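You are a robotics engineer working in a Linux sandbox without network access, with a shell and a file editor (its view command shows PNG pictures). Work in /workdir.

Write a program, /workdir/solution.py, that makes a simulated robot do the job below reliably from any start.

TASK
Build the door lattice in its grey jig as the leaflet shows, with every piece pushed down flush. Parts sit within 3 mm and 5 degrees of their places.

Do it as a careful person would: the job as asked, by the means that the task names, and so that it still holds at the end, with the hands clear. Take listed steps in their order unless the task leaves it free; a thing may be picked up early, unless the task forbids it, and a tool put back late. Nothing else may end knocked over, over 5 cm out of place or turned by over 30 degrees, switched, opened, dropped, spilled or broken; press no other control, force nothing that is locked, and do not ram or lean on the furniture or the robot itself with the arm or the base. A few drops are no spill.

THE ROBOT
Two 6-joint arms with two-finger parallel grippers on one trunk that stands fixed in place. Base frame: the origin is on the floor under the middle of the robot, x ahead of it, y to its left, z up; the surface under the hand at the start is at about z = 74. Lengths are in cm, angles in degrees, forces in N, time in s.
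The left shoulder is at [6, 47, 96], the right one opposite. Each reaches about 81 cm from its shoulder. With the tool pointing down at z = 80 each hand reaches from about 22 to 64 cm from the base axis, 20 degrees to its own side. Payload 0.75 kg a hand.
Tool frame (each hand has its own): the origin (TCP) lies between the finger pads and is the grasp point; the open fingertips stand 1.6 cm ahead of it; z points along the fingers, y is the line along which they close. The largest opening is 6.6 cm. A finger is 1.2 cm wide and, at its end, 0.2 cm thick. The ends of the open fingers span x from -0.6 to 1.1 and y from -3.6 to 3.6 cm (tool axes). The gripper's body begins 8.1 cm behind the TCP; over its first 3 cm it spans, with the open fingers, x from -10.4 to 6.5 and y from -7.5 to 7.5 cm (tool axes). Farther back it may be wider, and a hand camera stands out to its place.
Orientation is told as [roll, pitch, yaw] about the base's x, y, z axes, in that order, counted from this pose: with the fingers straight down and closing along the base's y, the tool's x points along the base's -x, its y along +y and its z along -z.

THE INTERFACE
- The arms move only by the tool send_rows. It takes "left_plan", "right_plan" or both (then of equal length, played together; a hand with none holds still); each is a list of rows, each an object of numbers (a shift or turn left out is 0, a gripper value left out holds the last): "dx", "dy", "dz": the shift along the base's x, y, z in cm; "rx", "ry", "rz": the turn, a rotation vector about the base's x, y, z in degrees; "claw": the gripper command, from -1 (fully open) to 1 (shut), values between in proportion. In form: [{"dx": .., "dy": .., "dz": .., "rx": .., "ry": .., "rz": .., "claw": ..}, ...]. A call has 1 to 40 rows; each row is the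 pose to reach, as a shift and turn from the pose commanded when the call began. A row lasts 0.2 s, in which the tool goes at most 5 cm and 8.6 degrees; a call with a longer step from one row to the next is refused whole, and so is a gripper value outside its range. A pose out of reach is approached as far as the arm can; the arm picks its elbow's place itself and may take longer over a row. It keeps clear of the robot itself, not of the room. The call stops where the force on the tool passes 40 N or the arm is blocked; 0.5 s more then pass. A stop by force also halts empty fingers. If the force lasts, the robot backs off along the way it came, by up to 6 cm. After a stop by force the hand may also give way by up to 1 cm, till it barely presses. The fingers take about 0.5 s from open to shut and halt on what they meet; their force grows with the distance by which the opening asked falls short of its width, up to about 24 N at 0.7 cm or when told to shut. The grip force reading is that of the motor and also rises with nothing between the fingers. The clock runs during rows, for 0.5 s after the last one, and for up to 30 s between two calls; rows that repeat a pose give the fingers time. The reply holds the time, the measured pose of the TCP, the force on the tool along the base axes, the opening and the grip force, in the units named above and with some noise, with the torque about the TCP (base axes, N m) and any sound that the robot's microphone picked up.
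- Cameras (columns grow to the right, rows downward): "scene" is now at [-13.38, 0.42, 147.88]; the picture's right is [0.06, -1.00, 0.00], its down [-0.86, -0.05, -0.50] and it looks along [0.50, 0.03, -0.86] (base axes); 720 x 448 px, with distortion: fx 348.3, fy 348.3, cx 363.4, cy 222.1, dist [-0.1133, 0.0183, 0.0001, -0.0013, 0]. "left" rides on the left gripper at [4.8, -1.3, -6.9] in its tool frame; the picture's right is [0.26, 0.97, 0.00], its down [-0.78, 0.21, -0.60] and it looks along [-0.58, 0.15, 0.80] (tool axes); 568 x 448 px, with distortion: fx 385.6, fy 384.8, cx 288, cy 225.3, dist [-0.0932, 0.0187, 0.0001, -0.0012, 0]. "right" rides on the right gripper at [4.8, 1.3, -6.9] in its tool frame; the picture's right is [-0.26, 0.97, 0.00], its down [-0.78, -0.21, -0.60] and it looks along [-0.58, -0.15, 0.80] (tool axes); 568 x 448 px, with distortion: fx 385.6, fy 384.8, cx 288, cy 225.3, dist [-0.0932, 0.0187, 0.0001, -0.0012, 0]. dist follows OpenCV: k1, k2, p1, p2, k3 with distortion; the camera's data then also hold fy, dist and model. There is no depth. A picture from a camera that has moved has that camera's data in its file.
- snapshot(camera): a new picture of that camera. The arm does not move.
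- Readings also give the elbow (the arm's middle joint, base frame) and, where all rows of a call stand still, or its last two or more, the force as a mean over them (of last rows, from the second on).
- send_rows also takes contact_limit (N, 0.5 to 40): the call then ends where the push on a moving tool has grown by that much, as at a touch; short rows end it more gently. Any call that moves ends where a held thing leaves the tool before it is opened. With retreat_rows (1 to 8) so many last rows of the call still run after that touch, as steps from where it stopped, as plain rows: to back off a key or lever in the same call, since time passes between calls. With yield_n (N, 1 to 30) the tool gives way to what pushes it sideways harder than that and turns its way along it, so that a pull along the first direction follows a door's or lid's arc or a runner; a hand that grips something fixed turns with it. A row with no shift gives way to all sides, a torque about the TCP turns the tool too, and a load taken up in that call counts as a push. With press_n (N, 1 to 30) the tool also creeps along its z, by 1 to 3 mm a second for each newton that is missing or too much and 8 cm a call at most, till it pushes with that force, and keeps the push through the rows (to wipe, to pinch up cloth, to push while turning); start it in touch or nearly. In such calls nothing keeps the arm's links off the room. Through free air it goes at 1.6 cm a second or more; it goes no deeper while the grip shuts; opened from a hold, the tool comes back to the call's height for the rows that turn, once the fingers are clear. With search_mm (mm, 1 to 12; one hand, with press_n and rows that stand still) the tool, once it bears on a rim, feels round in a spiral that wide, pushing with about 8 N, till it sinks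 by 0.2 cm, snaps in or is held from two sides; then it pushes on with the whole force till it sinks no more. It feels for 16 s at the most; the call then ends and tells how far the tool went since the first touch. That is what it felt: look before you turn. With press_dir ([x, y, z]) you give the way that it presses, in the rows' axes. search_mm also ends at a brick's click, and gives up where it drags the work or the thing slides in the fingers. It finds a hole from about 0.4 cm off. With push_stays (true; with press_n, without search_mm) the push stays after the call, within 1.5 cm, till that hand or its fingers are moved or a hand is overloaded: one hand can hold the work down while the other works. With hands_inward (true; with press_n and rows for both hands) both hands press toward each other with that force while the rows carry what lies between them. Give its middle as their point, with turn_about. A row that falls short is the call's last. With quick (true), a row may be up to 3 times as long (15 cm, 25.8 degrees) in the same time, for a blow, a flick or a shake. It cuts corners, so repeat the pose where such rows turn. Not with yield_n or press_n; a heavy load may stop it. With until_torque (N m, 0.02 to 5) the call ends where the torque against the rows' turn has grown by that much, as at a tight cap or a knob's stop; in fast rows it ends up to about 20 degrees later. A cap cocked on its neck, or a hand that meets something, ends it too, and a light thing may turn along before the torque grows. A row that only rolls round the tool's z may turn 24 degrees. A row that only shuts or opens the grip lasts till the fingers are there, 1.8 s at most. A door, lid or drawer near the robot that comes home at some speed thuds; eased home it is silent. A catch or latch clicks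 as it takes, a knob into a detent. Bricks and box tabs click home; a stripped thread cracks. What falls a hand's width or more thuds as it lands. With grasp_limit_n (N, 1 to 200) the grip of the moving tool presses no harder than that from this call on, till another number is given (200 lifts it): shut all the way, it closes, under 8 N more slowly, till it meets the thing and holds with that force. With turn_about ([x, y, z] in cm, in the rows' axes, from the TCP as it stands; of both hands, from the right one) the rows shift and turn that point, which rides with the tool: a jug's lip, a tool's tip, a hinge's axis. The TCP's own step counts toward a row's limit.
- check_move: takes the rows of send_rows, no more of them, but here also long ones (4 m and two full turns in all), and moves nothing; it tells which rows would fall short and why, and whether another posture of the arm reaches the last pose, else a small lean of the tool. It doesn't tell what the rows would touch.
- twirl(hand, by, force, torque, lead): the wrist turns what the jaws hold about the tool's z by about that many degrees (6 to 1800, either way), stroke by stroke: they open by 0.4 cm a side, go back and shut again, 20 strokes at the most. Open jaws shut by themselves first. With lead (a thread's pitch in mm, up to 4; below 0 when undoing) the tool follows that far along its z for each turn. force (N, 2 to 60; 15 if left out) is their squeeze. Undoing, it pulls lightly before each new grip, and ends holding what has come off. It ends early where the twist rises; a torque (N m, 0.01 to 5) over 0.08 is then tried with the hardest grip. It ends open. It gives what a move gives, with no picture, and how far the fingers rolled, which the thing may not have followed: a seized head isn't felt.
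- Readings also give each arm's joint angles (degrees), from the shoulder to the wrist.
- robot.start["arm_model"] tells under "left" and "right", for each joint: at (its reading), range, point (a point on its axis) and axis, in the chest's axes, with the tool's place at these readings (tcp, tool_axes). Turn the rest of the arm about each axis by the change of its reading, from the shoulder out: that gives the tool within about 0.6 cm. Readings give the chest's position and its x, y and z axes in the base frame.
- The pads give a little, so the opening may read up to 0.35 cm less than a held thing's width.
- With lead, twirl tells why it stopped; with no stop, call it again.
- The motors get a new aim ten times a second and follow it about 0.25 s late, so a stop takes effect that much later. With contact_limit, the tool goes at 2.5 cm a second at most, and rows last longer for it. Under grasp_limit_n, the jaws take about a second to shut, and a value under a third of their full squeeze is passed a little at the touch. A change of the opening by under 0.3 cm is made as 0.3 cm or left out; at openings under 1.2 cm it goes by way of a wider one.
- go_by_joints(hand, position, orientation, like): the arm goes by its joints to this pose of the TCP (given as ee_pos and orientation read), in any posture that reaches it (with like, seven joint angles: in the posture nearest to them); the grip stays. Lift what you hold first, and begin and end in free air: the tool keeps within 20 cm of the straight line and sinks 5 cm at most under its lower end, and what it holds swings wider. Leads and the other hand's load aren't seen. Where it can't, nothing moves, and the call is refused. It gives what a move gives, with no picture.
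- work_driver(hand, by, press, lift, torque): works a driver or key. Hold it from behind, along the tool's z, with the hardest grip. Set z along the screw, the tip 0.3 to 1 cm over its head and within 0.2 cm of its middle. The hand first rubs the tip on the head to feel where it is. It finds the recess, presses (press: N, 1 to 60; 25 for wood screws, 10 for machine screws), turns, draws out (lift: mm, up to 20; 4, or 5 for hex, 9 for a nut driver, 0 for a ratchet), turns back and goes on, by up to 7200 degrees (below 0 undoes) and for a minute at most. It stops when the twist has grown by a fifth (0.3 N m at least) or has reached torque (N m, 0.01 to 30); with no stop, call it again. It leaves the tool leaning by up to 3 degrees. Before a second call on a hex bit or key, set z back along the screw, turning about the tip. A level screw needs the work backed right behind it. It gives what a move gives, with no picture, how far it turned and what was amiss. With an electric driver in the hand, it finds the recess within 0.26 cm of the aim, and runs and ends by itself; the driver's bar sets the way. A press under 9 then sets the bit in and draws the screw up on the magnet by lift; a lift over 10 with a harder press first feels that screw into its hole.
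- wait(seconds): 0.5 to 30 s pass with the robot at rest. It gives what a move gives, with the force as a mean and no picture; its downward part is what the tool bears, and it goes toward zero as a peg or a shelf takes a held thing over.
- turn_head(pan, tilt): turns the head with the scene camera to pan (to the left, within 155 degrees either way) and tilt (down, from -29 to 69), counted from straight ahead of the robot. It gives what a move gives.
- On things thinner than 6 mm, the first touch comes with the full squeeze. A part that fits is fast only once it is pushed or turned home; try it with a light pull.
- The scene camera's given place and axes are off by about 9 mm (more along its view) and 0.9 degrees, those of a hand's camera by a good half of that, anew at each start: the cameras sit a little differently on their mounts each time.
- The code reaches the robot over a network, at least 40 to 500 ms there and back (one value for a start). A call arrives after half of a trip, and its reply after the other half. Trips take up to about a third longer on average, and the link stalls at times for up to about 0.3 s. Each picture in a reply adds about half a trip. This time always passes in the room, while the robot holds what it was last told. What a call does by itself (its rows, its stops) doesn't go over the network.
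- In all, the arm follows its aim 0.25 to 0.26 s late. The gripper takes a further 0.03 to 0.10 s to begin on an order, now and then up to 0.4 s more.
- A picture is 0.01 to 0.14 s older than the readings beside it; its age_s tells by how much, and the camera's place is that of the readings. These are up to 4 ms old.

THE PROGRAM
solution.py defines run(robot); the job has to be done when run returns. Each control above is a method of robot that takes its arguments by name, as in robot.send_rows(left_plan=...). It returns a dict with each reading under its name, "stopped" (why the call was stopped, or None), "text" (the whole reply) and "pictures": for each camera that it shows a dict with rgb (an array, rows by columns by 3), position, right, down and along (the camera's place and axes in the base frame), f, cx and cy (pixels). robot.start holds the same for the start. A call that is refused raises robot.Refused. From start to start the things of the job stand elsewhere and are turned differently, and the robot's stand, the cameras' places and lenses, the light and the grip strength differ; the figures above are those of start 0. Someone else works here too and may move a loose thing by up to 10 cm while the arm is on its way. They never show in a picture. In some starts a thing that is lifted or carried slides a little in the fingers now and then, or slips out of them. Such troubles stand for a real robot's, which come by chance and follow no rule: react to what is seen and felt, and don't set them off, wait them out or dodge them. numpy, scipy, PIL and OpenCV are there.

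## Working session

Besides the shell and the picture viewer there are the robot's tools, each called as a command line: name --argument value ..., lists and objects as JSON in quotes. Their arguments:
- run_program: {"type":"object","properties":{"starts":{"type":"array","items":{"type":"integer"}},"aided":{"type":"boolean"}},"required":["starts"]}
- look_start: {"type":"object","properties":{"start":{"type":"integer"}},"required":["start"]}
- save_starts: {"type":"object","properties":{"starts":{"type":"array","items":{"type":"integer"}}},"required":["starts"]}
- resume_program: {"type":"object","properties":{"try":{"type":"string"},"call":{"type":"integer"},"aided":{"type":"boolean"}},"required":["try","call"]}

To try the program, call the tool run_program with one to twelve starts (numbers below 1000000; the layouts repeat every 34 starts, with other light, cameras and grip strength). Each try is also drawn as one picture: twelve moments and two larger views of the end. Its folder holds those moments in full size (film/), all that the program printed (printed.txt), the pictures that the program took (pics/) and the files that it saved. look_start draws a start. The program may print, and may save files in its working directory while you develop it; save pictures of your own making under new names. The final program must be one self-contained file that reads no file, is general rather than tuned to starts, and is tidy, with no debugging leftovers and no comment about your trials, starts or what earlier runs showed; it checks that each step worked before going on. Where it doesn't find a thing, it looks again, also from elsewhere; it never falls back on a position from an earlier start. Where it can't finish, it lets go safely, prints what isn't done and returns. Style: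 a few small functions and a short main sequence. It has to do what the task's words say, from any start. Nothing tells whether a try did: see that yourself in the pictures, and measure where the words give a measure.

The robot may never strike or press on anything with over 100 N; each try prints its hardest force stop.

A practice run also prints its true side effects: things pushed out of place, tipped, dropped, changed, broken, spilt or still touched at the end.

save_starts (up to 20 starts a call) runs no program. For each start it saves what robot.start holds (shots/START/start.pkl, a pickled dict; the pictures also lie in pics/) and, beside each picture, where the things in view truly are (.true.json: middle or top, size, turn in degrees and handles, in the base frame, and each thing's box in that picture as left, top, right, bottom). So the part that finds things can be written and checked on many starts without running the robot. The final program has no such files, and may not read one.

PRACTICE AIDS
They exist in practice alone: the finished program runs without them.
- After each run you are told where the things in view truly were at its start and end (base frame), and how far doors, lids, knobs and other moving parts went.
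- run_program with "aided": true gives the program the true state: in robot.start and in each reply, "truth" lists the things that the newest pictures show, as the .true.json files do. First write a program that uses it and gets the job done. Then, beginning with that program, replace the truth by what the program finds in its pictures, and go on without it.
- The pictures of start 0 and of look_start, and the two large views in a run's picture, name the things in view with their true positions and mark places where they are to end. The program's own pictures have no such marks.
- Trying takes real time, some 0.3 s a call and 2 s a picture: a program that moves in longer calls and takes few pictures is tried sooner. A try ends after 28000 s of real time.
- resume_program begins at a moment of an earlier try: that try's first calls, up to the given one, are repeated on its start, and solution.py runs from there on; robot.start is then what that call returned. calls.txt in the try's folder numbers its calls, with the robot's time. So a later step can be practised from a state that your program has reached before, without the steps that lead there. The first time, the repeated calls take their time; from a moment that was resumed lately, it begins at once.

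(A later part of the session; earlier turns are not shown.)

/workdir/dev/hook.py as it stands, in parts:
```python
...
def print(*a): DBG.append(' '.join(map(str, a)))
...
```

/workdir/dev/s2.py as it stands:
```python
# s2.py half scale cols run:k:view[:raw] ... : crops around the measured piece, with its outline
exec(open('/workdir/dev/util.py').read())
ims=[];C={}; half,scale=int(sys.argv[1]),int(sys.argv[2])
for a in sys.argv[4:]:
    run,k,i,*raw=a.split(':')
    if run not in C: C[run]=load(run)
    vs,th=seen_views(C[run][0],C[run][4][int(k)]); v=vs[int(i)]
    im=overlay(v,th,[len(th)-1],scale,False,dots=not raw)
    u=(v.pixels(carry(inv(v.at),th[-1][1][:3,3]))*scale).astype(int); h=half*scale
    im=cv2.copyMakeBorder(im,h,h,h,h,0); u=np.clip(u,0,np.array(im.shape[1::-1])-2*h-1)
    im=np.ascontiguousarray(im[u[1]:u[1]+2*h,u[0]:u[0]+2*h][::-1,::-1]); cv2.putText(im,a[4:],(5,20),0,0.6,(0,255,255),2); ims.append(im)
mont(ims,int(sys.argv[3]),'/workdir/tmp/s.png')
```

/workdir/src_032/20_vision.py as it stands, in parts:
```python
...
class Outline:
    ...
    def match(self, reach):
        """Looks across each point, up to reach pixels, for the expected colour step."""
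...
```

```bash
cd /workdir && cat dev/mock.py; ls runs/037* | head -50; ls start0/pics
```

```text
# a crude stand-in for the robot, to shake out errors in the code: mock.py [drop call] [drop mode]
import sys,pickle,time,os
os.chdir('/workdir/tmp'); QUIET=('      ','    look')
exec(compile(open('/workdir/solution.py').read(),'solution.py','exec'))
def print(*a):
    s=' '.join(map(str,a))
    if not s.startswith(QUIET): say(s[:170])
L=pickle.load(open('/workdir/runs/013_start0/log.pkl','rb')); ST=L[3]; SCENE=[l for l in L[0] if l['cam']=='scene'][0]['pic']; del L
JIG=pose(56.3,-3,76.1); rng=np.random.default_rng(1)
EVENTS=eval(sys.argv[1]) if len(sys.argv)>1 else {}
class Robot:
    class Refused(Exception): pass
    def __init__(s):
        s.start=ST; s.a={k:Arm(s,k) for k in ('left','right')}; s.P=kit(); s.held={}; s.lifts=0; s.timer=None
        for a in s.a.values(): a.jig=JIG; a.cmd=a.read_tool(a.q); a.want=6.6
        for p,(x,y,r) in zip(s.P[16:],((19.5,-30,10),(3.8,-34.8,30),(-6.2,-36.9,50),(-20,-29,70))): p.at=pose(x,y,-1.3,rz=r)
        if STATE:
            for p,d in zip(s.P,pickle.loads(zlib.decompress(base64.b64decode(STATE)))['pieces']):
                if not d.get('lost'): p.at=d['at']
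        for p in s.P[:EVENTS.get('skip',0)]: p.at=p.place
    def reply(s,stopped=None):
        r=dict(stopped=stopped,text='')
        for k,a in s.a.items():
            T=a.read_tool(a.q); r[k+'_ee_pos']=T[:3,3].tolist(); r[k+'_orientation']=Rotation.from_matrix((T@DOWN)[:3,:3]).as_euler('xyz',degrees=True).tolist()
            r[k+'_grip_width']=a.opening; r[k+'_joint angles']=[0]*7
        return r
    def follow(s,a):
        aim=joint_angles(pose(*-a.shoulder)@a.cmd); d,f=droop_and_friction(a.q); before=a.tip(); a.q=np.clip(a.q,aim+d-f,aim+d+f)
        if a.side in s.held: p,H=s.held[a.side]; p.at=a.tool()@H
        elif a.want<0.1 or abs(a.want-4.2)<.01:
            for p in s.P:
                t=carry(inv(p.at)@a.tool(),TIP+[.48*(a.tool()[2,2]>-.99),0,0])
                if t[2]<0.8 and before[2]>p.at[2,3]+0.3 and abs(t[0])<p.length/2 and abs(t[1])<p.width/2+.3 and p.has_entered(): p.at=p.place
    def land(s,p):
        st,h=p.misfit()
        if st<0.35: p.at=raised(p.place,0 if p.is_bar and p.laps_up else 1.1); return
        x,y=p.at[:2,3]; ground=0.7 if max(abs(x),abs(y))<13 else -1.4 if any(a<x<b and c<y<d for a,b,c,d in TRAYS) else TABLE
        yaw=heading(p.at[:2,0]); roll=90*np.round(heading((p.at[2,2],p.at[2,1]))/90)
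        p.at=pose(x,y,ground+(p.width if roll%180 else HEIGHT)/2,rz=yaw)@pose(rx=roll)
    def claw(s,a,want):
        a.want=want
        if a.side in s.held:
            if want>a.opening+0.2:
                p=s.held.pop(a.side)[0]; a.opening=want
                if not any(q is p for q,_ in s.held.values()): s.land(p)
            return
        for p in s.P if want<0.1 and a.opening>0.3 else ():
            pts=np.c_[np.linspace(-a.opening/2,a.opening/2,133)]*[0,1,0]+[.34,0,1.2]; loc=carry(inv(p.at)@a.tool(),pts)
            ins=np.any([(loc@n.T-o<=0).all(1) for n,o in p.shape.planes],0)
            if ins.any():
                y=pts[ins,1]; H=pose(y=-(y.max()+y.min())/2)@inv(a.tool())@p.at; a.opening=np.ptp(y)-0.05; s.held[a.side]=p,H; s.lifts+=1
                s.timer=EVENTS.get(s.lifts) and [12,EVENTS[s.lifts]]; return
        a.opening=want
    def send_rows(s,left_plan=None,right_plan=None,**kw):
        for k,plan in (('left',left_plan),('right',right_plan)):
            a=s.a[k]; c0=a.cmd; last=c0; assert plan is None or 0<len(plan)<=40
            for row in plan or ():
                a.cmd=changed(c0,np.array([row.get(n,0) for n in ROW_KEYS])); d=change(last,a.cmd); last=a.cmd
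                assert norm(d[:3])<=5 and norm(d[3:])<=8.6,d
                s.follow(a)
                o=s.a['left' if k=='right' else 'right']
                A,B=[carry(x.tool(),[(0,y,z) for y,z in ((0,1),(0,-5),(5,-10),(-5,-10),(0,-15),(0,-22))]) for x in (a,o)]
                gap=norm(A[:,None]-B[None],axis=2).min()
                if gap<9 and len(s.held)<2: print('CLOSE',round(gap,1),Spy.n)
                if 'claw' in row: s.claw(a,(1-row['claw'])/2*6.6)
                if s.timer and k in s.held:
                    s.timer[0]-=1
                    if s.timer[0]==0:
                        mode=s.timer[1]; p,H=s.held[k]; s.timer=None; print('MOCK',mode,p.name)
                        if mode=='slide': s.held[k]=p,pose(.3,0,.2,0,6,0)@H
                        else:
                            del s.held[k]; a.opening=0; p.at=pose(*mode[:2],0,rz=mode[2])@pose(rx=mode[3]); s.land(p); a.cmd=a.read_tool(a.q); return s.reply('left the tool')
        return s.reply()
    def go_by_joints(s,hand,position,orientation,like=None):
        a=s.a[hand]; a.cmd=frame(Rotation.from_euler('xyz',orientation,degrees=True).as_matrix(),position)@DOWN
        a.q=joint_angles(pose(*-a.shoulder)@a.cmd); s.follow(a); return s.reply()
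    def turn_head(s,pan,tilt): return s.reply()
    def snapshot(s,camera):
        pic=dict(SCENE if camera=='scene' else ST['pictures'][camera]); v=View(pic); th=BENCH+[(p.shape,p.at) for p in s.P]
        if camera=='scene': at=inv(JIG)@v.read
        else:
            a=s.a[camera]; at=a.tool()@a.given_camera; R=JIG@at
            pic.update(position=R[:3,3],right=R[:3,0],down=R[:3,1],along=R[:3,2])
            for b in s.a.values(): th+=fingers(b.tool(),b.opening,FINGERS)
        key=(camera,); 
        if key not in RAYS: RAYS[key]=v.rays(1)
        pic['rgb']=cast(th,at,RAYS[key])[1].reshape(v.rgb.shape).clip(0,255).astype(np.uint8)
        return dict(s.reply(),pictures={camera:pic})
RAYS={}; FINGERS=Shape('robot',finger_blocks())
def keep(*a): LOG.clear()
r=Robot(); t=time.time(); spy=Spy(r); b=Bench(spy)
for p in b.pieces[:EVENTS.get('skip',0)]: p.at=p.place; p.lost=False
if EVENTS.get('survey'): b.survey()
else:
    for a in b.arms: a.jig=JIG; a.jump(hand_pose((-20,36*a.sign,18),-20*a.sign))
build(b); b.clear()
print('calls',Spy.n,'time',time.time()-t,[p.name for p in r.P if not p.is_flush()])
runs/037_start10:
calls.txt
dbg.txt
film
film.png
log.pkl
pics
printed.txt
solution.py

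runs/037_start11:
calls.txt
dbg.txt
film
film.png
log.pkl
pics
printed.txt
solution.py

runs/037_start12:
calls.txt
dbg.txt
film
film.png
log.pkl
pics
printed.txt
solution.py

runs/037_start13:
calls.txt
dbg.txt
film
film.png
log.pkl
pics
printed.txt
solution.py

runs/037_start14:
calls.txt
dbg.txt
film
film.png
log.pkl
pics
printed.txt
solution.py

000_left.json
000_left.png
000_right.json
000_right.png
000_scene.json
000_scene.png
```

View /workdir/runs/037_start9/film.png

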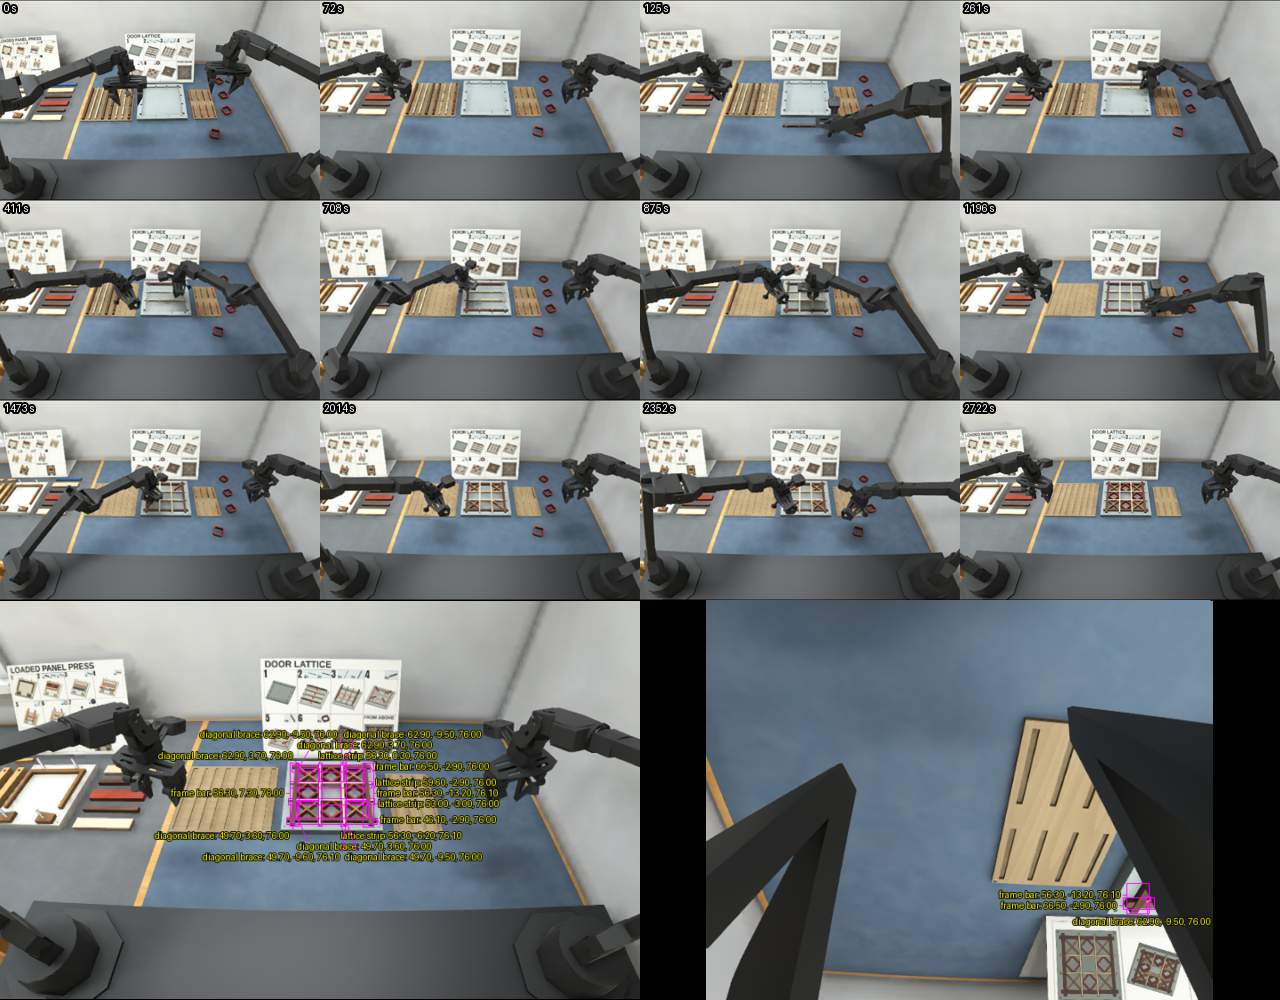

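```bash
cd /workdir && for s in 8 9 10 11 12 13 14 15; do echo "--- $s"; cat runs/037_start$s/printed.txt | cut -c1-300; grep -h DROP runs/037_start$s/dbg.txt; done
```

```text
--- 8
drops ['strip 8', 'strip 4', 'strip 2', 'bar 2', 'ring 4']
BAD ['strip 4 does not go in'] calls 1678 legs [2, 4, 2, 1, 1, 1, 2, 2, 1, 2, 2, 9, 2, 1, 2, 3, 1, 1, 1, 2] stops 2
DROP bar 2 [ -7.61  13.02   2.8    3.16  -1.27 146.53]
DROP strip 2 [  5.2   -8.03   2.96   0.51   1.97 139.05]
DROP strip 4 [  -7.    -12.63    3.08   -0.26    0.04 -147.25]
DROP strip 8 [  1.55 -23.4    3.03   0.04  -0.22 -10.04]
DROP ring 4 [ 10.83 -20.58   2.59  -0.61   9.25  81.61]
--- 9
drops ['strip 8', 'strip 3', 'strip 1', 'bar 8', 'ring 2']
RISEN []
BAD [] calls 1479 legs [2, 2, 2, 1, 1, 1, 2, 3, 2, 1, 3, 1, 2, 1, 1, 4, 1, 2, 1, 1] stops 0
DROP bar 8 [-15.23   8.81   2.95   0.48   1.21 -70.5 ]
DROP strip 1 [  -4.27  -12.29    2.7    -7.68   -3.35 -171.08]
DROP strip 3 [ -14.3   -11.3     2.93   -0.05    0.09 -131.86]
DROP strip 8 [ -2.5  -15.08   2.92   0.02  -0.02  81.97]
DROP ring 2 [   2.16  -15.04    2.9   -11.31   13.81 -102.03]
--- 10
drops ['strip 4', 'strip 3', 'strip 7', 'bar 7', 'ring 3']
BAD ['bar 7 does not go in'] calls 897 legs [2, 2, 2, 1, 2, 1, 9, 0, 0, 0, 0, 0, 0, 0, 0, 0, 0, 0, 0, 0] stops 1
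DROP bar 7 [ -7.37  24.3    3.04   0.97   1.7  -32.93]
--- 11
drops ['strip 1', 'strip 7', 'strip 5', 'bar 7', 'ring 2']
BAD ['strip 5 does not go in', 'strip 7 does not go in'] calls 2141 legs [2, 2, 2, 1, 1, 1, 3, 2, 2, 1, 2, 1, 10, 1, 10, 2, 1, 2, 1, 1] stops 0
DROP bar 7 [ -3.98  31.06   3.27   0.5    0.95 -16.37]
DROP strip 1 [ -17.66   -3.13    3.11    0.09   -0.2  -107.03]
DROP strip 5 [-15.44  -3.15   3.06  -0.66   1.03  73.17]
DROP strip 7 [  0.42 -13.72   2.91  -0.25   0.83  15.55]
DROP ring 2 [  2.52 -19.19   3.16  13.82  10.87  65.49]
--- 12
drops ['strip 3', 'strip 4', 'strip 8', 'bar 1', 'ring 1']
RISEN []
BAD [] calls 1324 legs [2, 2, 2, 1, 1, 1, 2, 2, 1, 1, 2, 4, 2, 1, 1, 1, 2, 1, 1, 1] stops 1
DROP bar 1 [-16.81   2.2    2.96   1.3   -0.2  101.2 ]
DROP strip 3 [-20.13  -0.02   3.02   0.16   0.05 -90.03]
DROP strip 4 [  -7.08  -12.39    3.03    0.24    0.22 -147.48]
DROP strip 8 [ -6.75  -6.52   3.01   0.13   0.12 -44.71]
DROP ring 1 [ -1.33 -15.7    3.05 -15.1   18.38 -87.25]
--- 13
drops ['strip 1', 'strip 5', 'strip 7', 'bar 3', 'ring 4']
BAD ['strip 1 does not go in', 'strip 5 does not go in', 'strip 8 does not go in'] calls 2338 legs [2, 2, 3, 1, 1, 1, 2, 2, 1, 3, 2, 1, 3, 1, 4, 9, 1, 1, 1, 2] stops 1
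DROP bar 3 [  0.35  10.71   1.63   9.47  -3.17 127.58]
DROP strip 1 [   6.41    6.58    2.7    -0.7    -0.14 -135.11]
DROP strip 5 [ -0.04 -14.01   3.33   0.     0.49   8.3 ]
DROP strip 7 [   1.12  -15.28    3.03   -1.66   -0.44 -167.16]
DROP ring 4 [-12.39  -8.05   2.98  -0.41   0.13 -55.28]
--- 14
drops ['strip 5', 'strip 2', 'strip 7', 'bar 3', 'ring 4']
BAD ['strip 2 does not go in', 'strip 7 does not go in', 'strip 8 does not go in', 'ring 3 does not go in'] calls 2724 legs [3, 2, 5, 1, 1, 1, 2, 2, 1, 9, 2, 2, 8, 1, 9, 10, 2, 3, 9, 0] stops 12
DROP bar 3 [-2.87  1.31  3.09  1.82 -0.23 95.83]
DROP strip 2 [  0.45 -12.33   2.98  -3.56   0.91 -26.93]
DROP strip 5 [ -13.96   -4.39    2.83   -1.86   -0.83 -112.75]
DROP strip 7 [-1.13 -9.93  2.86 -0.12  0.98 21.45]
--- 15
drops ['strip 3', 'strip 2', 'strip 6', 'bar 1', 'ring 4']
BAD ['strip 2 does not go in', 'strip 6 does not go in'] calls 1747 legs [4, 2, 2, 1, 1, 1, 2, 2, 4, 9, 2, 1, 2, 1, 1, 1, 1, 1, 1, 2] stops 2
DROP bar 1 [-19.2   -0.06   2.81   0.26   0.1   89.77]
DROP strip 2 [ -1.15 -14.42   3.04   1.64   5.39 159.53]
DROP strip 3 [ -18.21   -3.12    2.93   -0.06    0.1  -101.88]
DROP strip 6 [   6.26   -8.45    2.82   -1.71   -0.43 -140.68]
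DROP ring 4 [-13.11 -14.69   2.96   0.59   1.13 149.69]
```

```bash
cd /workdir && cat > dev/k4.py <<'E'
# sight shares by kind
import sys,re,glob,numpy as np
np.set_printoptions(precision=2,suppress=True,linewidth=200)
D={}
for f in sorted(glob.glob(f'/workdir/runs/{sys.argv[1]}_*/dbg.txt')):
    L=open(f).read().split('\n')
    for i,l in enumerate(L):
        if l.startswith('    sight'):
            w=l.split(); b=re.findall(r'\[([^\]]*)\]',l); d=np.array(b[0].split(),float)
            D.setdefault(w[1],[]).append((float(w[3]),f.split('/')[-2],w[2],L[i+1].split()[1],d))
for k,v in D.items():
    s=np.array([x[0] for x in v]); print(k,len(s),np.percentile(s,[0,2,5,10,25,50,90]))
    for x in sorted(v,key=lambda x:x[0])[:14]: print('   ',*x)
E
python3 dev/k4.py 037; python3 dev/k3.py 037_start10 'bar 7' 4
```

```text
bar 119 [0.36 0.46 0.61 0.65 0.73 0.83 0.94]
    0.36 037_start10 7 47 [ 0.02  0.1  -0.1   0.09  1.1   0.02]
    0.45 037_start10 7 51 [-0.08  0.08 -0.06  0.82  0.77 -0.11]
    0.46 037_start10 7 43 [-0.29 -0.01 -0.12 -0.03  2.9   0.7 ]
    0.47 037_start10 7 54 [-0.07 -0.    0.03  0.04  0.02 -0.05]
    0.49 037_start10 7 62 [ 1.7   0.04 -0.81  0.87  0.1   0.12]
    0.51 037_start10 7 65 [ 0.82  0.   -0.35  0.83  0.13 -0.17]
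    0.62 037_start10 7 59 [ 0.15  0.   -0.05 -0.25  2.7  -0.03]
    0.62 037_start12 8 39 [-0.01  0.02 -0.06  0.11 -0.12 -0.02]
    0.63 037_start10 7 52 [ 0.73 -0.02 -0.29 -0.04  2.14 -0.1 ]
    0.63 037_start12 2 8 [-0.31  0.01  0.02  0.15 -1.04  0.06]
    0.64 037_start10 3 11 [ 0.46  0.    0.02 -0.18 -7.56  0.32]
    0.65 037_start12 3 11 [  0.72  -0.01   0.11  -0.47 -11.25   0.27]
    0.65 037_start15 7 37 [ 0.01  0.03 -0.02  0.15  4.59 -0.05]
    0.66 037_start12 7 33 [ 0.04  0.03 -0.08 -0.01 -0.13 -0.04]
strip 262 [0.17 0.37 0.46 0.53 0.61 0.72 0.93]
    0.17 037_start13 8 148 [ 0.06 -0.14 -0.12 -0.11 15.13 -0.94]
    0.26 037_start14 8 181 [-0.58 -0.35 -3.07  0.1   1.43 -0.4 ]
    0.34 037_start13 7 121 [ 0.42  0.09 -0.38  0.55  0.19  1.02]
    0.36 037_start8 7 113 [-0.01 -0.06  0.01 -0.06  1.25 -0.07]
    0.37 037_start13 8 150 [-1.05  0.09 -0.16  0.43 -1.08  0.88]
    0.37 037_start8 7 115 [-0.08  0.02  0.02  0.02 -0.37  0.02]
    0.38 037_start13 8 134 [-0.19  0.02 -0.21  0.04 -3.06  0.14]
    0.43 037_start14 8 195 [ 0.38  0.15 -0.25 -0.19 -3.21 -0.16]
    0.43 037_start8 7 114 [ 0.14 -0.09  0.16 -0.09  1.41 -0.13]
    0.44 037_start13 8 158 [ 0.32  0.15 -1.18  0.14  1.96  0.16]
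    0.44 037_start13 8 178 [-0.27 -0.01  0.19  0.27 -2.24 -0.35]
    0.46 037_start13 8 154 [ 0.1   0.02 -0.03 -0.01 -1.36 -0.03]
    0.46 037_start15 7 131 [ 0.05  0.07 -0.01 -0.09 -0.7  -0.04]
    0.46 037_start8 7 116 [-0.07  0.03  0.06  0.01  0.32 -0.04]
ring 90 [0.19 0.58 0.71 0.76 0.81 0.89 0.96]
    0.19 037_start14 2 210 [ -0.19  -0.01  -0.34   0.16 -21.5    0.11]
    0.25 037_start14 2 209 [-1.17  0.    0.93 -0.16 -7.28 -0.02]
    0.67 037_start14 3 231 [-0.05  0.03 -0.11  0.86 11.75 -0.29]
    0.68 037_start14 3 241 [ 0.    0.02 -0.13  1.17 16.25 -0.34]
    0.71 037_start14 3 251 [-0.05  0.05 -0.15  0.86 17.04 -0.27]
    0.72 037_start14 3 230 [-0.22  0.    0.04 -0.04 -0.63 -0.11]
    0.73 037_start14 3 262 [ 0.03  0.02 -0.05  0.19  4.56  0.07]
    0.75 037_start14 3 259 [-0.17  0.    0.03 -0.31 -0.75  0.02]
    0.75 037_start14 3 260 [ 0.02  0.03 -0.03  0.04  4.03 -0.11]
    0.76 037_start14 3 240 [-0.19  0.    0.04 -0.29 -1.37 -0.08]
    0.76 037_start14 3 261 [ 0.   -0.02  0.01  0.05 -0.09 -0.08]
    0.76 037_start15 4 168 [-0.17 -0.01  0.05  0.01 -1.35  0.1 ]
    0.77 037_start14 3 264 [-0.01  0.03 -0.06  0.03  4.99 -0.05]
    0.78 037_start14 3 250 [-0.2   0.    0.07  0.03 -0.7   0.11]
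== 037_start10 bar 7
left (0, 0, 0, 0, 10) ->-19.,0. c6.3: M38 0.95(-0.5,38.4,-1.00 y-0 p-0 r0) g0.51 DROP(-7.4,24.3,3.04 y-33 p-2 r0) T: is not in the fingers M39 0.31(-7.6,23.9,-1.60 y-34 p-0 r5) k0.91 M40 0.99(-7.9,23.4,-1.10 y-34 p-0 r90)
left (-90, 1.5, 0.0, 0, 0) ->-19.,0. c0.8: M41 1.0(-7.8,23.3,-1.23 y-34 p0 r90) g1.5 S42 0.96(-19.4,0.2,2.90 y-0 p-0 r45)
right (0, 8.0, 0.0, 180, 0) ->0.,-3.3 c2.9: g0.51 S43 0.46(-5.9,1.4,1.65 y-175 p7 r-0) M44 0.63(-0.5,-3.1,1.59 y1 p3 r0) M45 0.66(-1.4,-3.2,1.54 y1 p3 r0)
right (0, 1.5, 0.0, 180, 20) ->0.,-3.3 c2.3: M46 0.64(-1.5,-3.1,1.53 y1 p3 r0) g0.51 S47 0.36(-1.3,-2.8,2.24 y-179 p2 r1) M48 0.6(-0.2,-3.1,1.27 y1 p-5 r0) M49 0.69(-1.4,-3.1,1.36 y1 p-5 r1)
```

```bash
cd /workdir && grep -n "bar 7" runs/037_start10/dbg.txt | head -20; awk '/^bar 7 left \(-90/{f=1} f{print; n++} n>60{exit}' runs/037_start10/dbg.txt | cut -c1-170; python3 dev/s2.py 200 1 4 037_start10:42:0 037_start10:42:1 037_start10:43:0 037_start10:43:1 037_start10:44:0 037_start10:44:1 037_start10:45:0 037_start10:45:1
```

```text
345:bar 7 left (0, 0, 0, 0, 10) [-19.    0.   -1.3] 6.3
347:    measure bar 7 0.95 [-0.01  0.02 -0.    0.11 -0.   -0.09] [-0.51 38.44 -1.    0.11 -0.   -0.09]
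351:POINT bar 7 held 531
352:DROP bar 7 [ -7.37  24.3    3.04   0.97   1.7  -32.93]
353:bar 7: bar 7 is not in the fingers
356:    measure bar 7 0.31 [ 0.02 -0.42 -0.7   5.43  0.11 -0.26] [ -7.61  23.86  -1.6    5.3   -1.48 -33.62]
360:    seek bar 7 -7.4 24.2 0.91 [ -8.26  23.75  -0.75   0.36  -0.56 -33.26]
361:    measure bar 7 0.99 [ 1.99 -0.1  -0.35 89.87 -0.05 -0.82] [ -7.9   23.4   -1.1   87.51 -26.55 -26.47]
363:bar 7 left (-90, 1.5, 0.0, 0, 0) [-19.   0.   3.] 0.8
365:    measure bar 7 1.0 [ 0.11 -0.13  0.    0.   -0.01  0.43] [ -7.81  23.34  -1.23  87.04 -26.77 -26.21]
369:POINT bar 7 held+ 557
372:    sight bar 7 0.96 [ 0.11 -0.01 -0.14  0.05  0.43 -0.05] [-19.43   0.17   2.9   45.41   0.11  -0.57]
374:bar 7 right (0, 8.0, 0.0, 180, 0) [ 0.  -3.3 -0.1] 2.9
379:    sight bar 7 0.46 [-0.29 -0.01 -0.12 -0.03  2.9   0.7 ] [  -5.86    1.37    1.65  -10.87   -0.01 -175.09]
406:    measure bar 7 0.63 [-0.45  0.15  1.69  0.06 -2.87  0.84] [-0.45 -3.15  1.59  0.06 -2.87  0.84]
408:    measure bar 7 0.66 [-1.41  0.14  1.64  0.4  -2.86  0.88] [-1.41 -3.16  1.54  0.4  -2.86  0.88]
410:bar 7 right (0, 1.5, 0.0, 180, 20) [ 0.  -3.3 -0.1] 2.3
412:    measure bar 7 0.64 [-0.07  0.   -0.01  0.03  0.01  0.01] [-1.48 -3.15  1.53  0.06 -2.86  0.89]
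416:POINT bar 7 held++ 618
419:    sight bar 7 0.36 [ 0.02  0.1  -0.1   0.09  1.1   0.02] [  -1.31   -2.83    2.24   -3.8    -1.34 -179.1 ]
bar 7 left (-90, 1.5, 0.0, 0, 0) [-19.   0.   3.] 0.8
    look left 0.97 [ 0.01 -0.02 -0.04 -0.02  0.06 -0.02]
    measure bar 7 1.0 [ 0.11 -0.13  0.    0.   -0.01  0.43] [ -7.81  23.34  -1.23  87.04 -26.77 -26.21]
      # 41 call 551
      settle [ 0.1  -0.01  0.05]
      gripped 1.5 [-0.01 -0.01  0.09  0.28 -0.06  0.  ]
POINT bar 7 held+ 557
    look right 0.99 [-0.    0.01 -0.11  0.05  0.05 -0.08]
    look left 0.91 [ 0.06  0.   -0.04 -0.17  0.15  0.09]
    sight bar 7 0.96 [ 0.11 -0.01 -0.14  0.05  0.43 -0.05] [-19.43   0.17   2.9   45.41   0.11  -0.57]
      # 42 call 563
bar 7 right (0, 8.0, 0.0, 180, 0) [ 0.  -3.3 -0.1] 2.9
      settle [-0.09  0.01  0.06]
      gripped 0.51 [-0.02  0.08 -0.07 -0.17 -0.06  0.08]
    look left 0.66 [-0.01 -0.11 -0.01 -0.16  0.    0.13]
    look right 0.59 [-0.02 -0.04  0.02  0.03 -0.05  0.01]
    sight bar 7 0.46 [-0.29 -0.01 -0.12 -0.03  2.9   0.7 ] [  -5.86    1.37    1.65  -10.87   -0.01 -175.09]
      # 43 call 576
      settle [ 0.23 -0.47 -0.15]
      settle [-0.19  0.27  0.04]
      settle [-0.14  0.05 -0.08]
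      settle [-0.09  0.03 -0.39]
      go up=1.36 down=3.0 -> [ 0.13 -0.06  1.32  0.16 -0.28  0.05] 1.36
      go up=1.21 down=3.0 -> [ 0.08 -0.08  1.3   0.06 -0.08  0.06] 1.31
      go up=1.16 down=3.0 -> [ 0.07 -0.08  1.21  0.06  0.02  0.16] 1.21
      go along=[ 0.2 -0.2  0.   0.   0. ] aside=[ 0.   0.   0.2 -0.2  0. ] ahead=[ 1. -1.  0.  0.  0.] left=[ 0.  0.  1. -1.  0.] -> [ 0.07 -0.03  1.22 -0.14  0.02 -0.13]
      go up=1.07 down=3.0 -> [ 0.07  0.02  1.21 -0.04 -0.08 -0.03] 1.22
      go along=[ 0.2 -0.2  0.   0.   0. ] aside=[ 0.   0.   0.2 -0.2  0. ] ahead=[ 1.5 -1.5  0.   0.   0. ] left=[ 0.   0.   1.5 -1.5  0. ] -> [ 0.08  0.01  1.18  0.26 -0
      go up=1.0 down=2.5 aside=0.3 -> [ 0.11  0.05  1.21 -0.04  0.02  0.07] 1.21
      go up=1.01 down=2.5 aside=-0.3 -> [ 0.07 -0.04  1.17  0.27 -0.27 -0.05] 1.21
      go up=1.01 down=2.5 aside=0.45 -> [ 0.15  0.02  1.25 -0.54  0.32  0.2 ] 1.2
      go up=1.0 down=2.5 aside=-0.45 -> [ 0.08 -0.03  1.17  0.47 -0.17 -0.07] 1.19
      go up=0.99 down=2.5 aside=0.6 -> [ 0.13  0.03  1.24 -0.54  0.22  0.2 ] 1.21
      go up=1.01 down=2.5 aside=-0.6 -> [ 0.08 -0.09  1.12  0.67 -0.47 -0.08] 1.19
      go aside=0 -> [ 0.09 -0.07  1.19  0.27 -0.07 -0.15] 1.2
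      go up=1.05 down=3.0 -> [ 0.08 -0.07  1.22  0.16  0.13 -0.05] 1.2
      go up=1.05 down=3.0 -> [ 0.07 -0.11  1.21  0.06  0.13  0.06] 1.19
      go along=[ 0.2 -0.2  0.   0.   0. ] aside=[ 0.   0.   0.2 -0.2  0. ] ahead=[ 1. -1.  0.  0.  0.] left=[ 0.  0.  1. -1.  0.] -> [ 0.07 -0.09  1.14  0.16 -0.28  0.05]
      go up=1.03 down=3.0 -> [ 0.08 -0.08  1.18 -0.04 -0.08  0.07] 1.19
      go along=[ 0.2 -0.2  0.   0.   0. ] aside=[ 0.   0.   0.2 -0.2  0. ] ahead=[ 1.5 -1.5  0.   0.   0. ] left=[ 0.   0.   1.5 -1.5  0. ] -> [ 0.06 -0.07  1.16  0.16 -0
      go up=1.17 ahead=0 left=0 down=0 -> [ 0.08 -0.05  1.19  0.06 -0.08  0.16] 1.2
    look left 0.79 [ 0.01 -0.03 -0.01 -0.03  0.02  0.11]
    look right 0.88 [-0.02 -0.02 -0.02 -0.06  0.01 -0.05]
    measure bar 7 0.63 [-0.45  0.15  1.69  0.06 -2.87  0.84] [-0.45 -3.15  1.59  0.06 -2.87  0.84]
      # 44 call 608
    measure bar 7 0.66 [-1.41  0.14  1.64  0.4  -2.86  0.88] [-1.41 -3.16  1.54  0.4  -2.86  0.88]
      # 45 call 608
bar 7 right (0, 1.5, 0.0, 180, 20) [ 0.  -3.3 -0.1] 2.3
    look right 0.8 [-0.01 -0.03 -0.02 -0.05  0.03 -0.05]
    measure bar 7 0.64 [-0.07  0.   -0.01  0.03  0.01  0.01] [-1.48 -3.15  1.53  0.06 -2.86  0.89]
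      # 46 call 612
      settle [-0.07 -0.07 -0.11]
      gripped 0.51 [-0.02  0.01  0.01 -0.18  0.09 -0.28]
POINT bar 7 held++ 618
    look left 0.39 [ 0.02  0.01 -0.02 -0.05  0.05  0.02]
    look right 0.12 [-0.05 -0.01  0.03  0.02 -0.01 -0.01]
    sight bar 7 0.36 [ 0.02  0.1  -0.1   0.09  1.1   0.02] [  -1.31   -2.83    2.24   -3.8    -1.34 -179.1 ]
      # 47 call 624
      settle [-1.12  0.44 -0.21]
      settle [-0.91  0.54 -0.25]
      settle [-0.74  0.53 -0.3 ]
```

View /workdir/tmp/s.png

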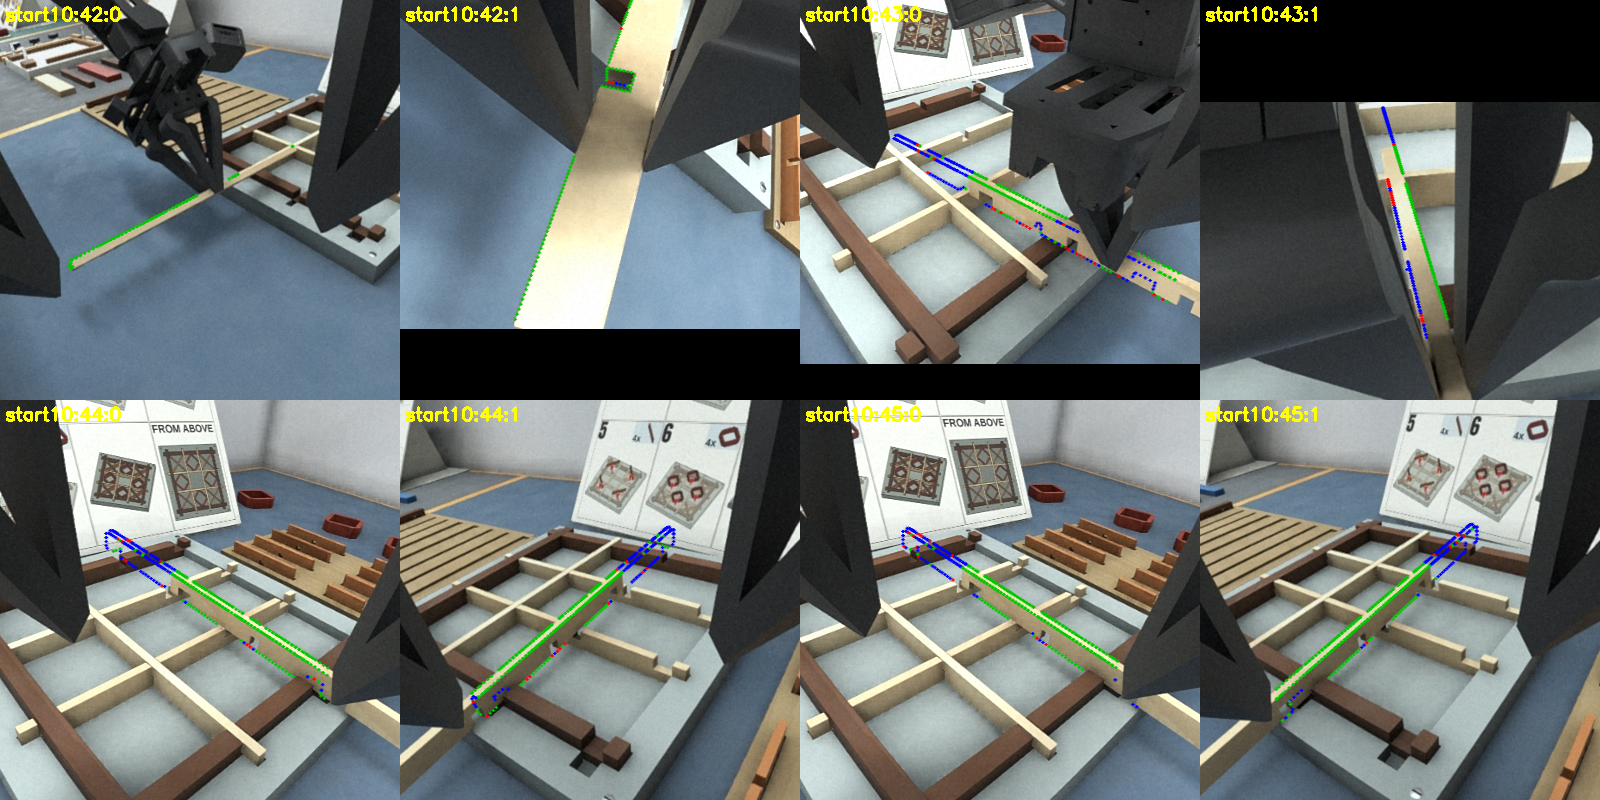

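```bash
cd /workdir && for s in 8 9 10 11 12 13 14 15; do echo "--- $s"; grep -E "^(strip [1-8]|bar [1-4]) (left|right)" runs/037_start$s/dbg.txt | awk '{k=$1" "$2; if(c[k]++<2) print}' | sed -E 's/ +/ /g; s/\[ ?([-0-9.]+) ([-0-9.]+) [-0-9. ]+\]/>\1,\2/; s/left/L/; s/right/R/; s/strip /s/; s/bar /b/; s/, /,/g' | tr '\n' ';' | cut -c1-1200; echo; done; python3 dev/k3.py 037_start14 'strip 2' 4
```

```text
--- 8
b1 L (0,0,0,0,10) >-19.,0. 18.5;b1 R (0,11.3,0.4,90,34) >10.2,0. 14.3;b2 L (0,0,0,180,10) >-19.,0. 9.9;b2 L (-90,-1.5,0.0,0,0) >-19.,0. 1.0;b3 L (0,8.0,0.0,180,20) >-3.3,0. 3.6;b3 R (0,5.2,0.0,180,10) >-3.3,0. 2.5;b4 L (0,0,0,0,20) >-10.2,0. 2.1;s1 R (0,2.7,0.0,180,44) >6.6,6.6 9.1;s2 R (0,2.2,-0.4,-90,30) >6.6,-6.6 12.9;s2 R (0,2.2,-0.4,-90,30) >6.6,-6.6 12.7;s3 R (0,1.0,0.0,180,0) >-20.,0. 5.4;s3 L (0,1.0,0.0,180,10) >-6.6,6.6 1.3;s4 R (0,1.0,0.0,180,0) >-6.6,-6.6 1.0;s4 R (-90,-1.4,0.0,180,0) >-19.,0. 32.1;s5 R (0,0.0,0.0,0,10) >-20.,0. 8.1;s5 L (0,2.7,0.0,180,30) >6.6,6.6 3.9;s6 R (0,1.4,0.0,180,25) >6.6,-6.6 2.7;s7 R (0,0.0,0.0,0,25) >-6.6,6.6 2.1;s7 R (0,0.0,0.0,180,25) >-6.6,6.6 2.3;s8 R (0,0.0,0.0,0,0) >-6.6,-6.6 1.4;s8 R (90,-1.4,0.0,0,0) >-19.,0. 1.5;

--- 9
b1 L (0,0,0,0,10) >-19.,0. 18.7;b1 R (0,11.3,0.4,90,38) >10.2,0. 14.5;b2 L (0,0,0,180,10) >-19.,0. 9.8;b2 R (0,8.0,0.0,180,34) >3.3,0. 5.7;b3 L (0,6.7,0.0,180,20) >-3.3,0. 3.5;b3 R (0,5.2,0.0,180,10) >-3.3,0. 2.5;b4 L (0,0,0,180,20) >-10.2,0. 2.1;s1 R (0,2.7,0.0,180,44) >6.6,6.6 10.7;s1 R (0,2.7,0.0,180,44) >6.6,6.6 11.0;s2 R (0,2.2,-0.4,-90,30) >6.6,-6.6 13.0;s3 R (0,1.0,0.0,180,0) >-20.,0. 5.4;s3 R (-90,-2.7,0.0,180,0) >-19.,0. 2.4;s4 R (0,1.0,0.0,180,0) >-6.6,-6.6 1.0;s5 R (0,0.0,0.0,0,10) >-20.,0. 8.1;s5 L (0,2.0,0.0,180,30) >6.6,6.6 4.0;s6 R (0,1.4,0.0,180,25) >6.6,-6.6 2.7;s7 R (0,0.0,0.0,0,25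) >-6.6,6.6 2.2;s8 R (0,0.0,0.0,0,0) >-6.6,-6.6 1.4;s8 R (-90,-1.4,0.0,180,0) >-19.,0. 1.9;

--- 10
b1 L (0,0,0,180,10) >-19.,0. 18.3;b1 R (0,11.3,0.4,90,34) >10.2,0. 14.0;b2 L (0,0,0,0,10) >-19.,0. 9.5;b2 R (0,8.0,0.0,180,30) >3.3,0. 5.3;b3 L (0,8.0,0.0,180,20) >-3.3,0. 3.7;b3 R (0,5.2,0.0,180,10) >-3.3,0. 2.4;b4 L (0,5.2,0.0,180,10) >-10.2,0. 2.2;

--- 11
b1 L (0,0,0,180,10) >-19.,0. 18.8;b1 R (0,11.3,0.4,90,38) >10.2,0. 14.5;b2 L (0,0,0,0,10) >-19.,0. 10.6;b2 R (0,8.0,0.0,180,38) >3.3,0. 6.5;b3 L (0,8.0,0.0,180,20) >-3.3,0. 3.8;b3 R (0,6.7,0.0,180,10) >-3.3,0. 2.7;b4 L (0,5.2,0.0,180,10) >-10.2,0. 2.2;s1 R (0,1.0,0.0,180,0) >-20.,0. 18.7;s1 L (0,2.2,0.3,90,41) >6.6,6.6 14.5;s2 R (0,2.2,-0.4,-90,30) >6.6,-6.6 13.0;s3 R (0,1.0,0.0,180,0) >-20.,0. 5.5;s3 L (0,1.0,0.0,180,10) >-6.6,6.6 1.3;s4 R (0,1.0,0.0,180,0) >-6.6,-6.6 1.0;s5 R (0,0.0,0.0,0,10) >-20.,0. 8.5;s5 R (-90,-1.4,0.0,180,0) >-19.,0. 32.1;s6 R (0,1.4,0.0,180,25) >6.6,-6.6 2.7;s7 R (0,0.0,0.0,0,25) >-6.6,6.6 2.1;s7 R (90,-1.4,0.0,0,10) >-19.,0. 2.0;s8 R (0,0.0,0.0,0,0) >-6.6,-6.6 1.4;s8 R (0,0.0,0.0,180,0) >-6.6,-6.6 1.8;

--- 12
b1 L (0,0,0,180,10) >-19.,0. 18.3;b1 R (0,11.3,0.4,90,34) >10.2,0. 14.2;b2 L (0,0,0,0,10) >-19.,0. 9.8;b2 R (0,8.0,0.0,180,34) >3.3,0. 5.6;b3 L (0,8.0,0.0,180,20) >-3.3,0. 3.6;b3 R (0,5.2,0.0,180,10) >-3.3,0. 2.4;b4 L (0,0,0,0,20) >-10.2,0. 2.1;s1 R (0,2.7,0.0,180,44) >6.6,6.6 6.6;s2 R (0,2.2,-0.4,-90,25) >6.6,-6.6 12.9;s3 R (0,1.0,0.0,180,0) >-20.,0. 5.4;s3 L (0,1.0,0.0,180,10) >-6.6,6.6 1.3;s4 R (0,1.0,0.0,180,0) >-6.6,-6.6 1.0;s4 R (-90,-1.4,0.0,0,0) >-19.,0. 2.3;s5 R (0,0.0,0.0,0,10) >-20.,0. 8.1;s5 L (0,2.7,0.0,180,30) >6.6,6.6 3.8;s6 R (0,2.0,0.0,180,20) >6.6,-6.6 2.6;s7 R (0,0.0,0.0,0,25) >-6.6,6.6 2.1;s8 R (0,0.0,0.0,0,0) >-6.6,-6.6 1.3;

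--- 13
b1 L (0,0,0,180,10) >-19.,0. 18.4;b1 R (0,11.3,0.4,90,34) >10.2,0. 14.2;b2 L (0,0,0,180,10) >-19.,0. 9.6;b2 R (0,8.0,0.0,180,30) >3.3,0. 5.4;b3 L (0,6.7,0.0,180,20) >-3.3,0. 3.6;b3 L (90,-5.2,0.0,180,0) >-19.,0. 2.9;b4 L (0,0,0,0,20) >-10.2,0. 2.1;s1 R (0,2.7,0.0,180,44) >6.6,6.6 8.9;s2 R (0,2.2,-0.4,-90,30) >6.6,-6.6 13.0;s2 R (-90,-1.4,0.0,180,0) >-19.,0. 2.2;s3 R (0,1.0,0.0,180,0) >-20.,0. 5.4;s3 L (0,1.0,0.0,180,10) >-6.6,6.6 1.3;s4 R (0,1.0,0.0,180,0) >-6.6,-6.6 1.0;s5 R (0,0.0,0.0,0,10) >-20.,0. 8.1;s5 R (-90,-1.4,0.0,180,0) >-19.,0. 32.2;s6 R (0,1.4,0.0,180,25) >6.6,-6.6 2.7;s7 R (0,0.0,0.0,180,25) >-6.6,6.6 2.1;s7 R (-90,-1.4,0.0,0,0) >-19.,0. 2.3;s8 R (0,0.0,0.0,0,0) >-6.6,-6.6 1.3;s8 R (0,0.0,0.0,180,0) >-6.6,-6.6 1.6;

--- 14
b1 L (0,0,0,0,10) >-19.,0. 18.0;b1 R (0,11.3,0.4,90,30) >10.2,0. 13.7;b2 L (0,0,0,0,10) >-19.,0. 8.8;b2 R (0,8.0,0.0,180,25) >3.3,0. 4.7;b3 L (0,6.7,0.0,180,20) >-3.3,0. 3.6;b3 R (0,6.7,0.0,180,10) >-3.3,0. 2.9;b4 L (0,0,0,0,20) >-10.2,0. 2.0;s1 R (0,2.7,0.0,180,41) >6.6,6.6 6.0;s2 R (0,2.2,-0.4,-90,25) >6.6,-6.6 12.5;s2 R (90,1.4,0.0,0,0) >-19.,0. 1.4;s3 R (0,1.0,0.0,0,0) >-20.,0. 5.4;s3 L (0,1.0,0.0,180,10) >-6.6,6.6 1.2;s4 R (0,1.0,0.0,180,0) >-6.6,-6.6 1.0;s4 R (0,1.4,0.0,180,0) >-6.6,-6.6 1.0;s5 R (0,0.0,0.0,0,10) >-20.,0. 8.0;s5 R (-90,-1.4,0.0,180,0) >-19.,0. 2.4;s6 R (0,0.0,0.0,0,25) >6.6,-6.6 2.3;s7 R (0,0.0,0.0,0,20) >-6.6,6.6 1.7;s7 R (90,-1.4,0.0,0,0) >-19.,0. 31.5;s8 R (0,0.0,0.0,0,0) >-6.6,-6.6 1.2;s8 R (0,0.0,0.0,180,0) >-6.6,-6.6 1.7;

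--- 15
b1 L (0,0,0,180,10) >-19.,0. 18.8;b1 R (90,1.5,0.0,0,0) >-19.,0. 1.8;b2 L (0,0,0,0,10) >-19.,0. 10.4;b2 R (0,8.0,0.0,180,38) >3.3,0. 6.2;b3 L (0,8.0,0.0,180,20) >-3.3,0. 3.7;b3 R (0,5.2,0.0,180,10) >-3.3,0. 2.6;b4 L (0,0,0,0,20) >-10.2,0. 2.1;s1 R (0,1.0,0.0,180,0) >-20.,0. 18.5;s1 L (0,2.2,0.4,90,38) >6.6,6.6 14.3;s2 R (0,2.2,-0.4,-90,30) >6.6,-6.6 13.0;s2 R (-90,-1.4,0.0,180,0) >-19.,0. 32.2;s3 R (0,1.0,0.0,180,0) >-20.,0. 5.4;s3 L (0,1.4,0.0,180,10) >-6.6,6.6 1.9;s4 R (0,1.0,0.0,180,0) >-6.6,-6.6 1.0;s5 R (0,0.0,0.0,0,10) >-20.,0. 8.2;s5 L (0,2.7,0.0,180,30) >6.6,6.6 3.9;s6 R (0,1.4,0.0,180,25) >6.6,-6.6 2.7;s7 R (0,0.0,0.0,0,25) >-6.6,6.6 2.2;s8 R (0,0.0,0.0,0,0) >-6.6,-6.6 1.5;

== 037_start14 strip 2
right (0, 2.2, -0.4, -90, 25) ->6.6,-6.6 c12.5: M55 0.95(-7.7,-21.2,-1.00 y-0 p0 r-0) g0.0 T: is not in the fingers M56 0.55(-7.6,-20.5,-1.34 y180 p0 r2) k0.67 M57 0.64(-7.5,-20.9,-0.97 y0 p-0 r-88)
right (90, 1.4, 0.0, 0, 0) ->-19.,0. c1.4: M58 0.61(-7.5,-20.9,-0.94 y0 p-0 r90)
right (-90, -1.4, 0.0, 180, 0) ->-19.,0. c2.3: M59 0.59(-7.5,-20.9,-0.96 y0 p-1 r90) g0.42 T: is not in the fingers M60 0.99(-7.6,-21.2,-1.00 y-0 p-0 r-1)
right (0, 2.2, -0.4, -90, 25) ->6.6,-6.6 c12.8: M61 0.97(-7.6,-21.2,-1.00 y-0 p-0 r-0) g3.67 !!STOP 738 stopped in row 3 (right hand): the held thing left the tool; the commanded pose is now the measured o T: right arm was stopped M62 0.54(-7.7,-20.6,-1.31 y180 p0 r2) k0.66 M63 0.65(-8.2,-20.9,-0.97 y0 p-0 r93)
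```

```bash
cd /workdir && cat > dev/k5.py <<'E'
# shares of measures that follow a seek, and of confirms / inspects
import sys,re,glob,numpy as np
np.set_printoptions(precision=2,suppress=True,linewidth=200)
D={}
for f in sorted(glob.glob(f'/workdir/runs/{sys.argv[1]}_*/dbg.txt')):
    L=[l for l in open(f).read().split('\n') if not l.startswith('    look')]
    for i,l in enumerate(L):
        if l.startswith('    measure'):
            w=l.split(); p=L[i-1]
            ctx='seek' if p.startswith('    seek') else 'confirm' if re.match(r'(bar|strip|ring) \d (left|right)',p) else 'push' if 'press' in p else 'placed' if p.startswith('      go') or (p.startswith('      #') and 'sight' in L[i-2]) else 'other'
            D.setdefault((ctx,w[1]),[]).append(float(w[3]))
for k,v in sorted(D.items()):
    print(k,len(v),np.sort(v)[:22] if k[0]!='seek' else np.sort(v))
E
python3 dev/k5.py 037
```

```text
('confirm', 'bar') 115 [0.6  0.64 0.67 0.68 0.71 0.72 0.73 0.83 0.83 0.88 0.88 0.9  0.91 0.94 0.94 0.94 0.95 0.95 0.95 0.95 0.95 0.95]
('confirm', 'ring') 44 [0.18 0.34 0.35 0.37 0.89 0.91 0.91 0.93 0.93 0.93 0.94 0.94 0.94 0.94 0.95 0.96 0.96 0.96 0.97 0.97 0.97 0.97]
('confirm', 'strip') 157 [0.13 0.31 0.38 0.39 0.42 0.42 0.42 0.46 0.48 0.51 0.56 0.59 0.59 0.6  0.61 0.61 0.62 0.63 0.64 0.64 0.64 0.65]
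('other', 'bar') 27 [0.07 0.28 0.31 0.4  0.65 0.66 0.67 0.69 0.79 0.9  0.9  0.95 0.98 0.98 0.98 0.98 0.99 0.99 0.99 0.99 0.99 0.99]
('other', 'ring') 48 [0.   0.   0.   0.   0.   0.   0.   0.   0.   0.   0.   0.   0.05 0.09 0.1  0.11 0.14 0.15 0.16 0.17 0.2  0.23]
('other', 'strip') 101 [0.   0.02 0.05 0.12 0.14 0.18 0.25 0.25 0.28 0.31 0.31 0.31 0.31 0.32 0.33 0.33 0.33 0.33 0.34 0.35 0.35 0.35]
('placed', 'bar') 69 [0.6  0.63 0.7  0.7  0.72 0.74 0.75 0.87 0.87 0.87 0.87 0.88 0.89 0.9  0.9  0.9  0.9  0.9  0.91 0.91 0.91 0.92]
('placed', 'ring') 27 [0.22 0.95 0.95 0.96 0.96 0.98 0.98 0.99 0.99 0.99 0.99 0.99 0.99 1.   1.   1.   1.   1.   1.   1.   1.   1.  ]
('placed', 'strip') 48 [0.83 0.85 0.93 0.93 0.93 0.93 0.94 0.95 0.95 0.95 0.95 0.96 0.97 0.97 0.97 0.97 0.97 0.97 0.97 0.97 0.98 0.98]
('push', 'bar') 65 [0.7  0.7  0.71 0.86 0.87 0.87 0.88 0.89 0.89 0.89 0.9  0.9  0.9  0.9  0.91 0.91 0.91 0.91 0.91 0.91 0.92 0.92]
('push', 'ring') 1 [1.]
('push', 'strip') 75 [0.85 0.86 0.86 0.87 0.88 0.89 0.89 0.9  0.91 0.91 0.93 0.94 0.95 0.96 0.96 0.96 0.96 0.97 0.98 0.98 0.98 0.98]
('seek', 'bar') 7 [0.71 0.82 0.89 0.92 0.94 0.99 0.99]
('seek', 'ring') 30 [0.92 0.93 0.95 0.95 0.96 0.96 0.97 0.97 0.98 0.98 0.98 0.98 0.98 0.99 0.99 0.99 0.99 0.99 0.99 1.   1.   1.   1.   1.   1.   1.   1.   1.   1.   1.  ]
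('seek', 'strip') 86 [0.54 0.55 0.55 0.56 0.57 0.57 0.58 0.58 0.59 0.6  0.6  0.61 0.61 0.63 0.64 0.64 0.64 0.64 0.65 0.65 0.72 0.73 0.78 0.79 0.81 0.82 0.83 0.84 0.84 0.84 0.84 0.85 0.85 0.85 0.85 0.85 0.85 0.85 0.86
 0.86 0.86 0.86 0.86 0.87 0.87 0.88 0.88 0.88 0.88 0.88 0.89 0.89 0.89 0.89 0.89 0.89 0.9  0.9  0.9  0.9  0.9  0.9  0.91 0.91 0.92 0.93 0.93 0.93 0.93 0.94 0.94 0.96 0.97 0.97 0.97 0.98 0.98 0.98
 0.99 0.99 0.99 0.99 0.99 0.99 1.   1.  ]
```

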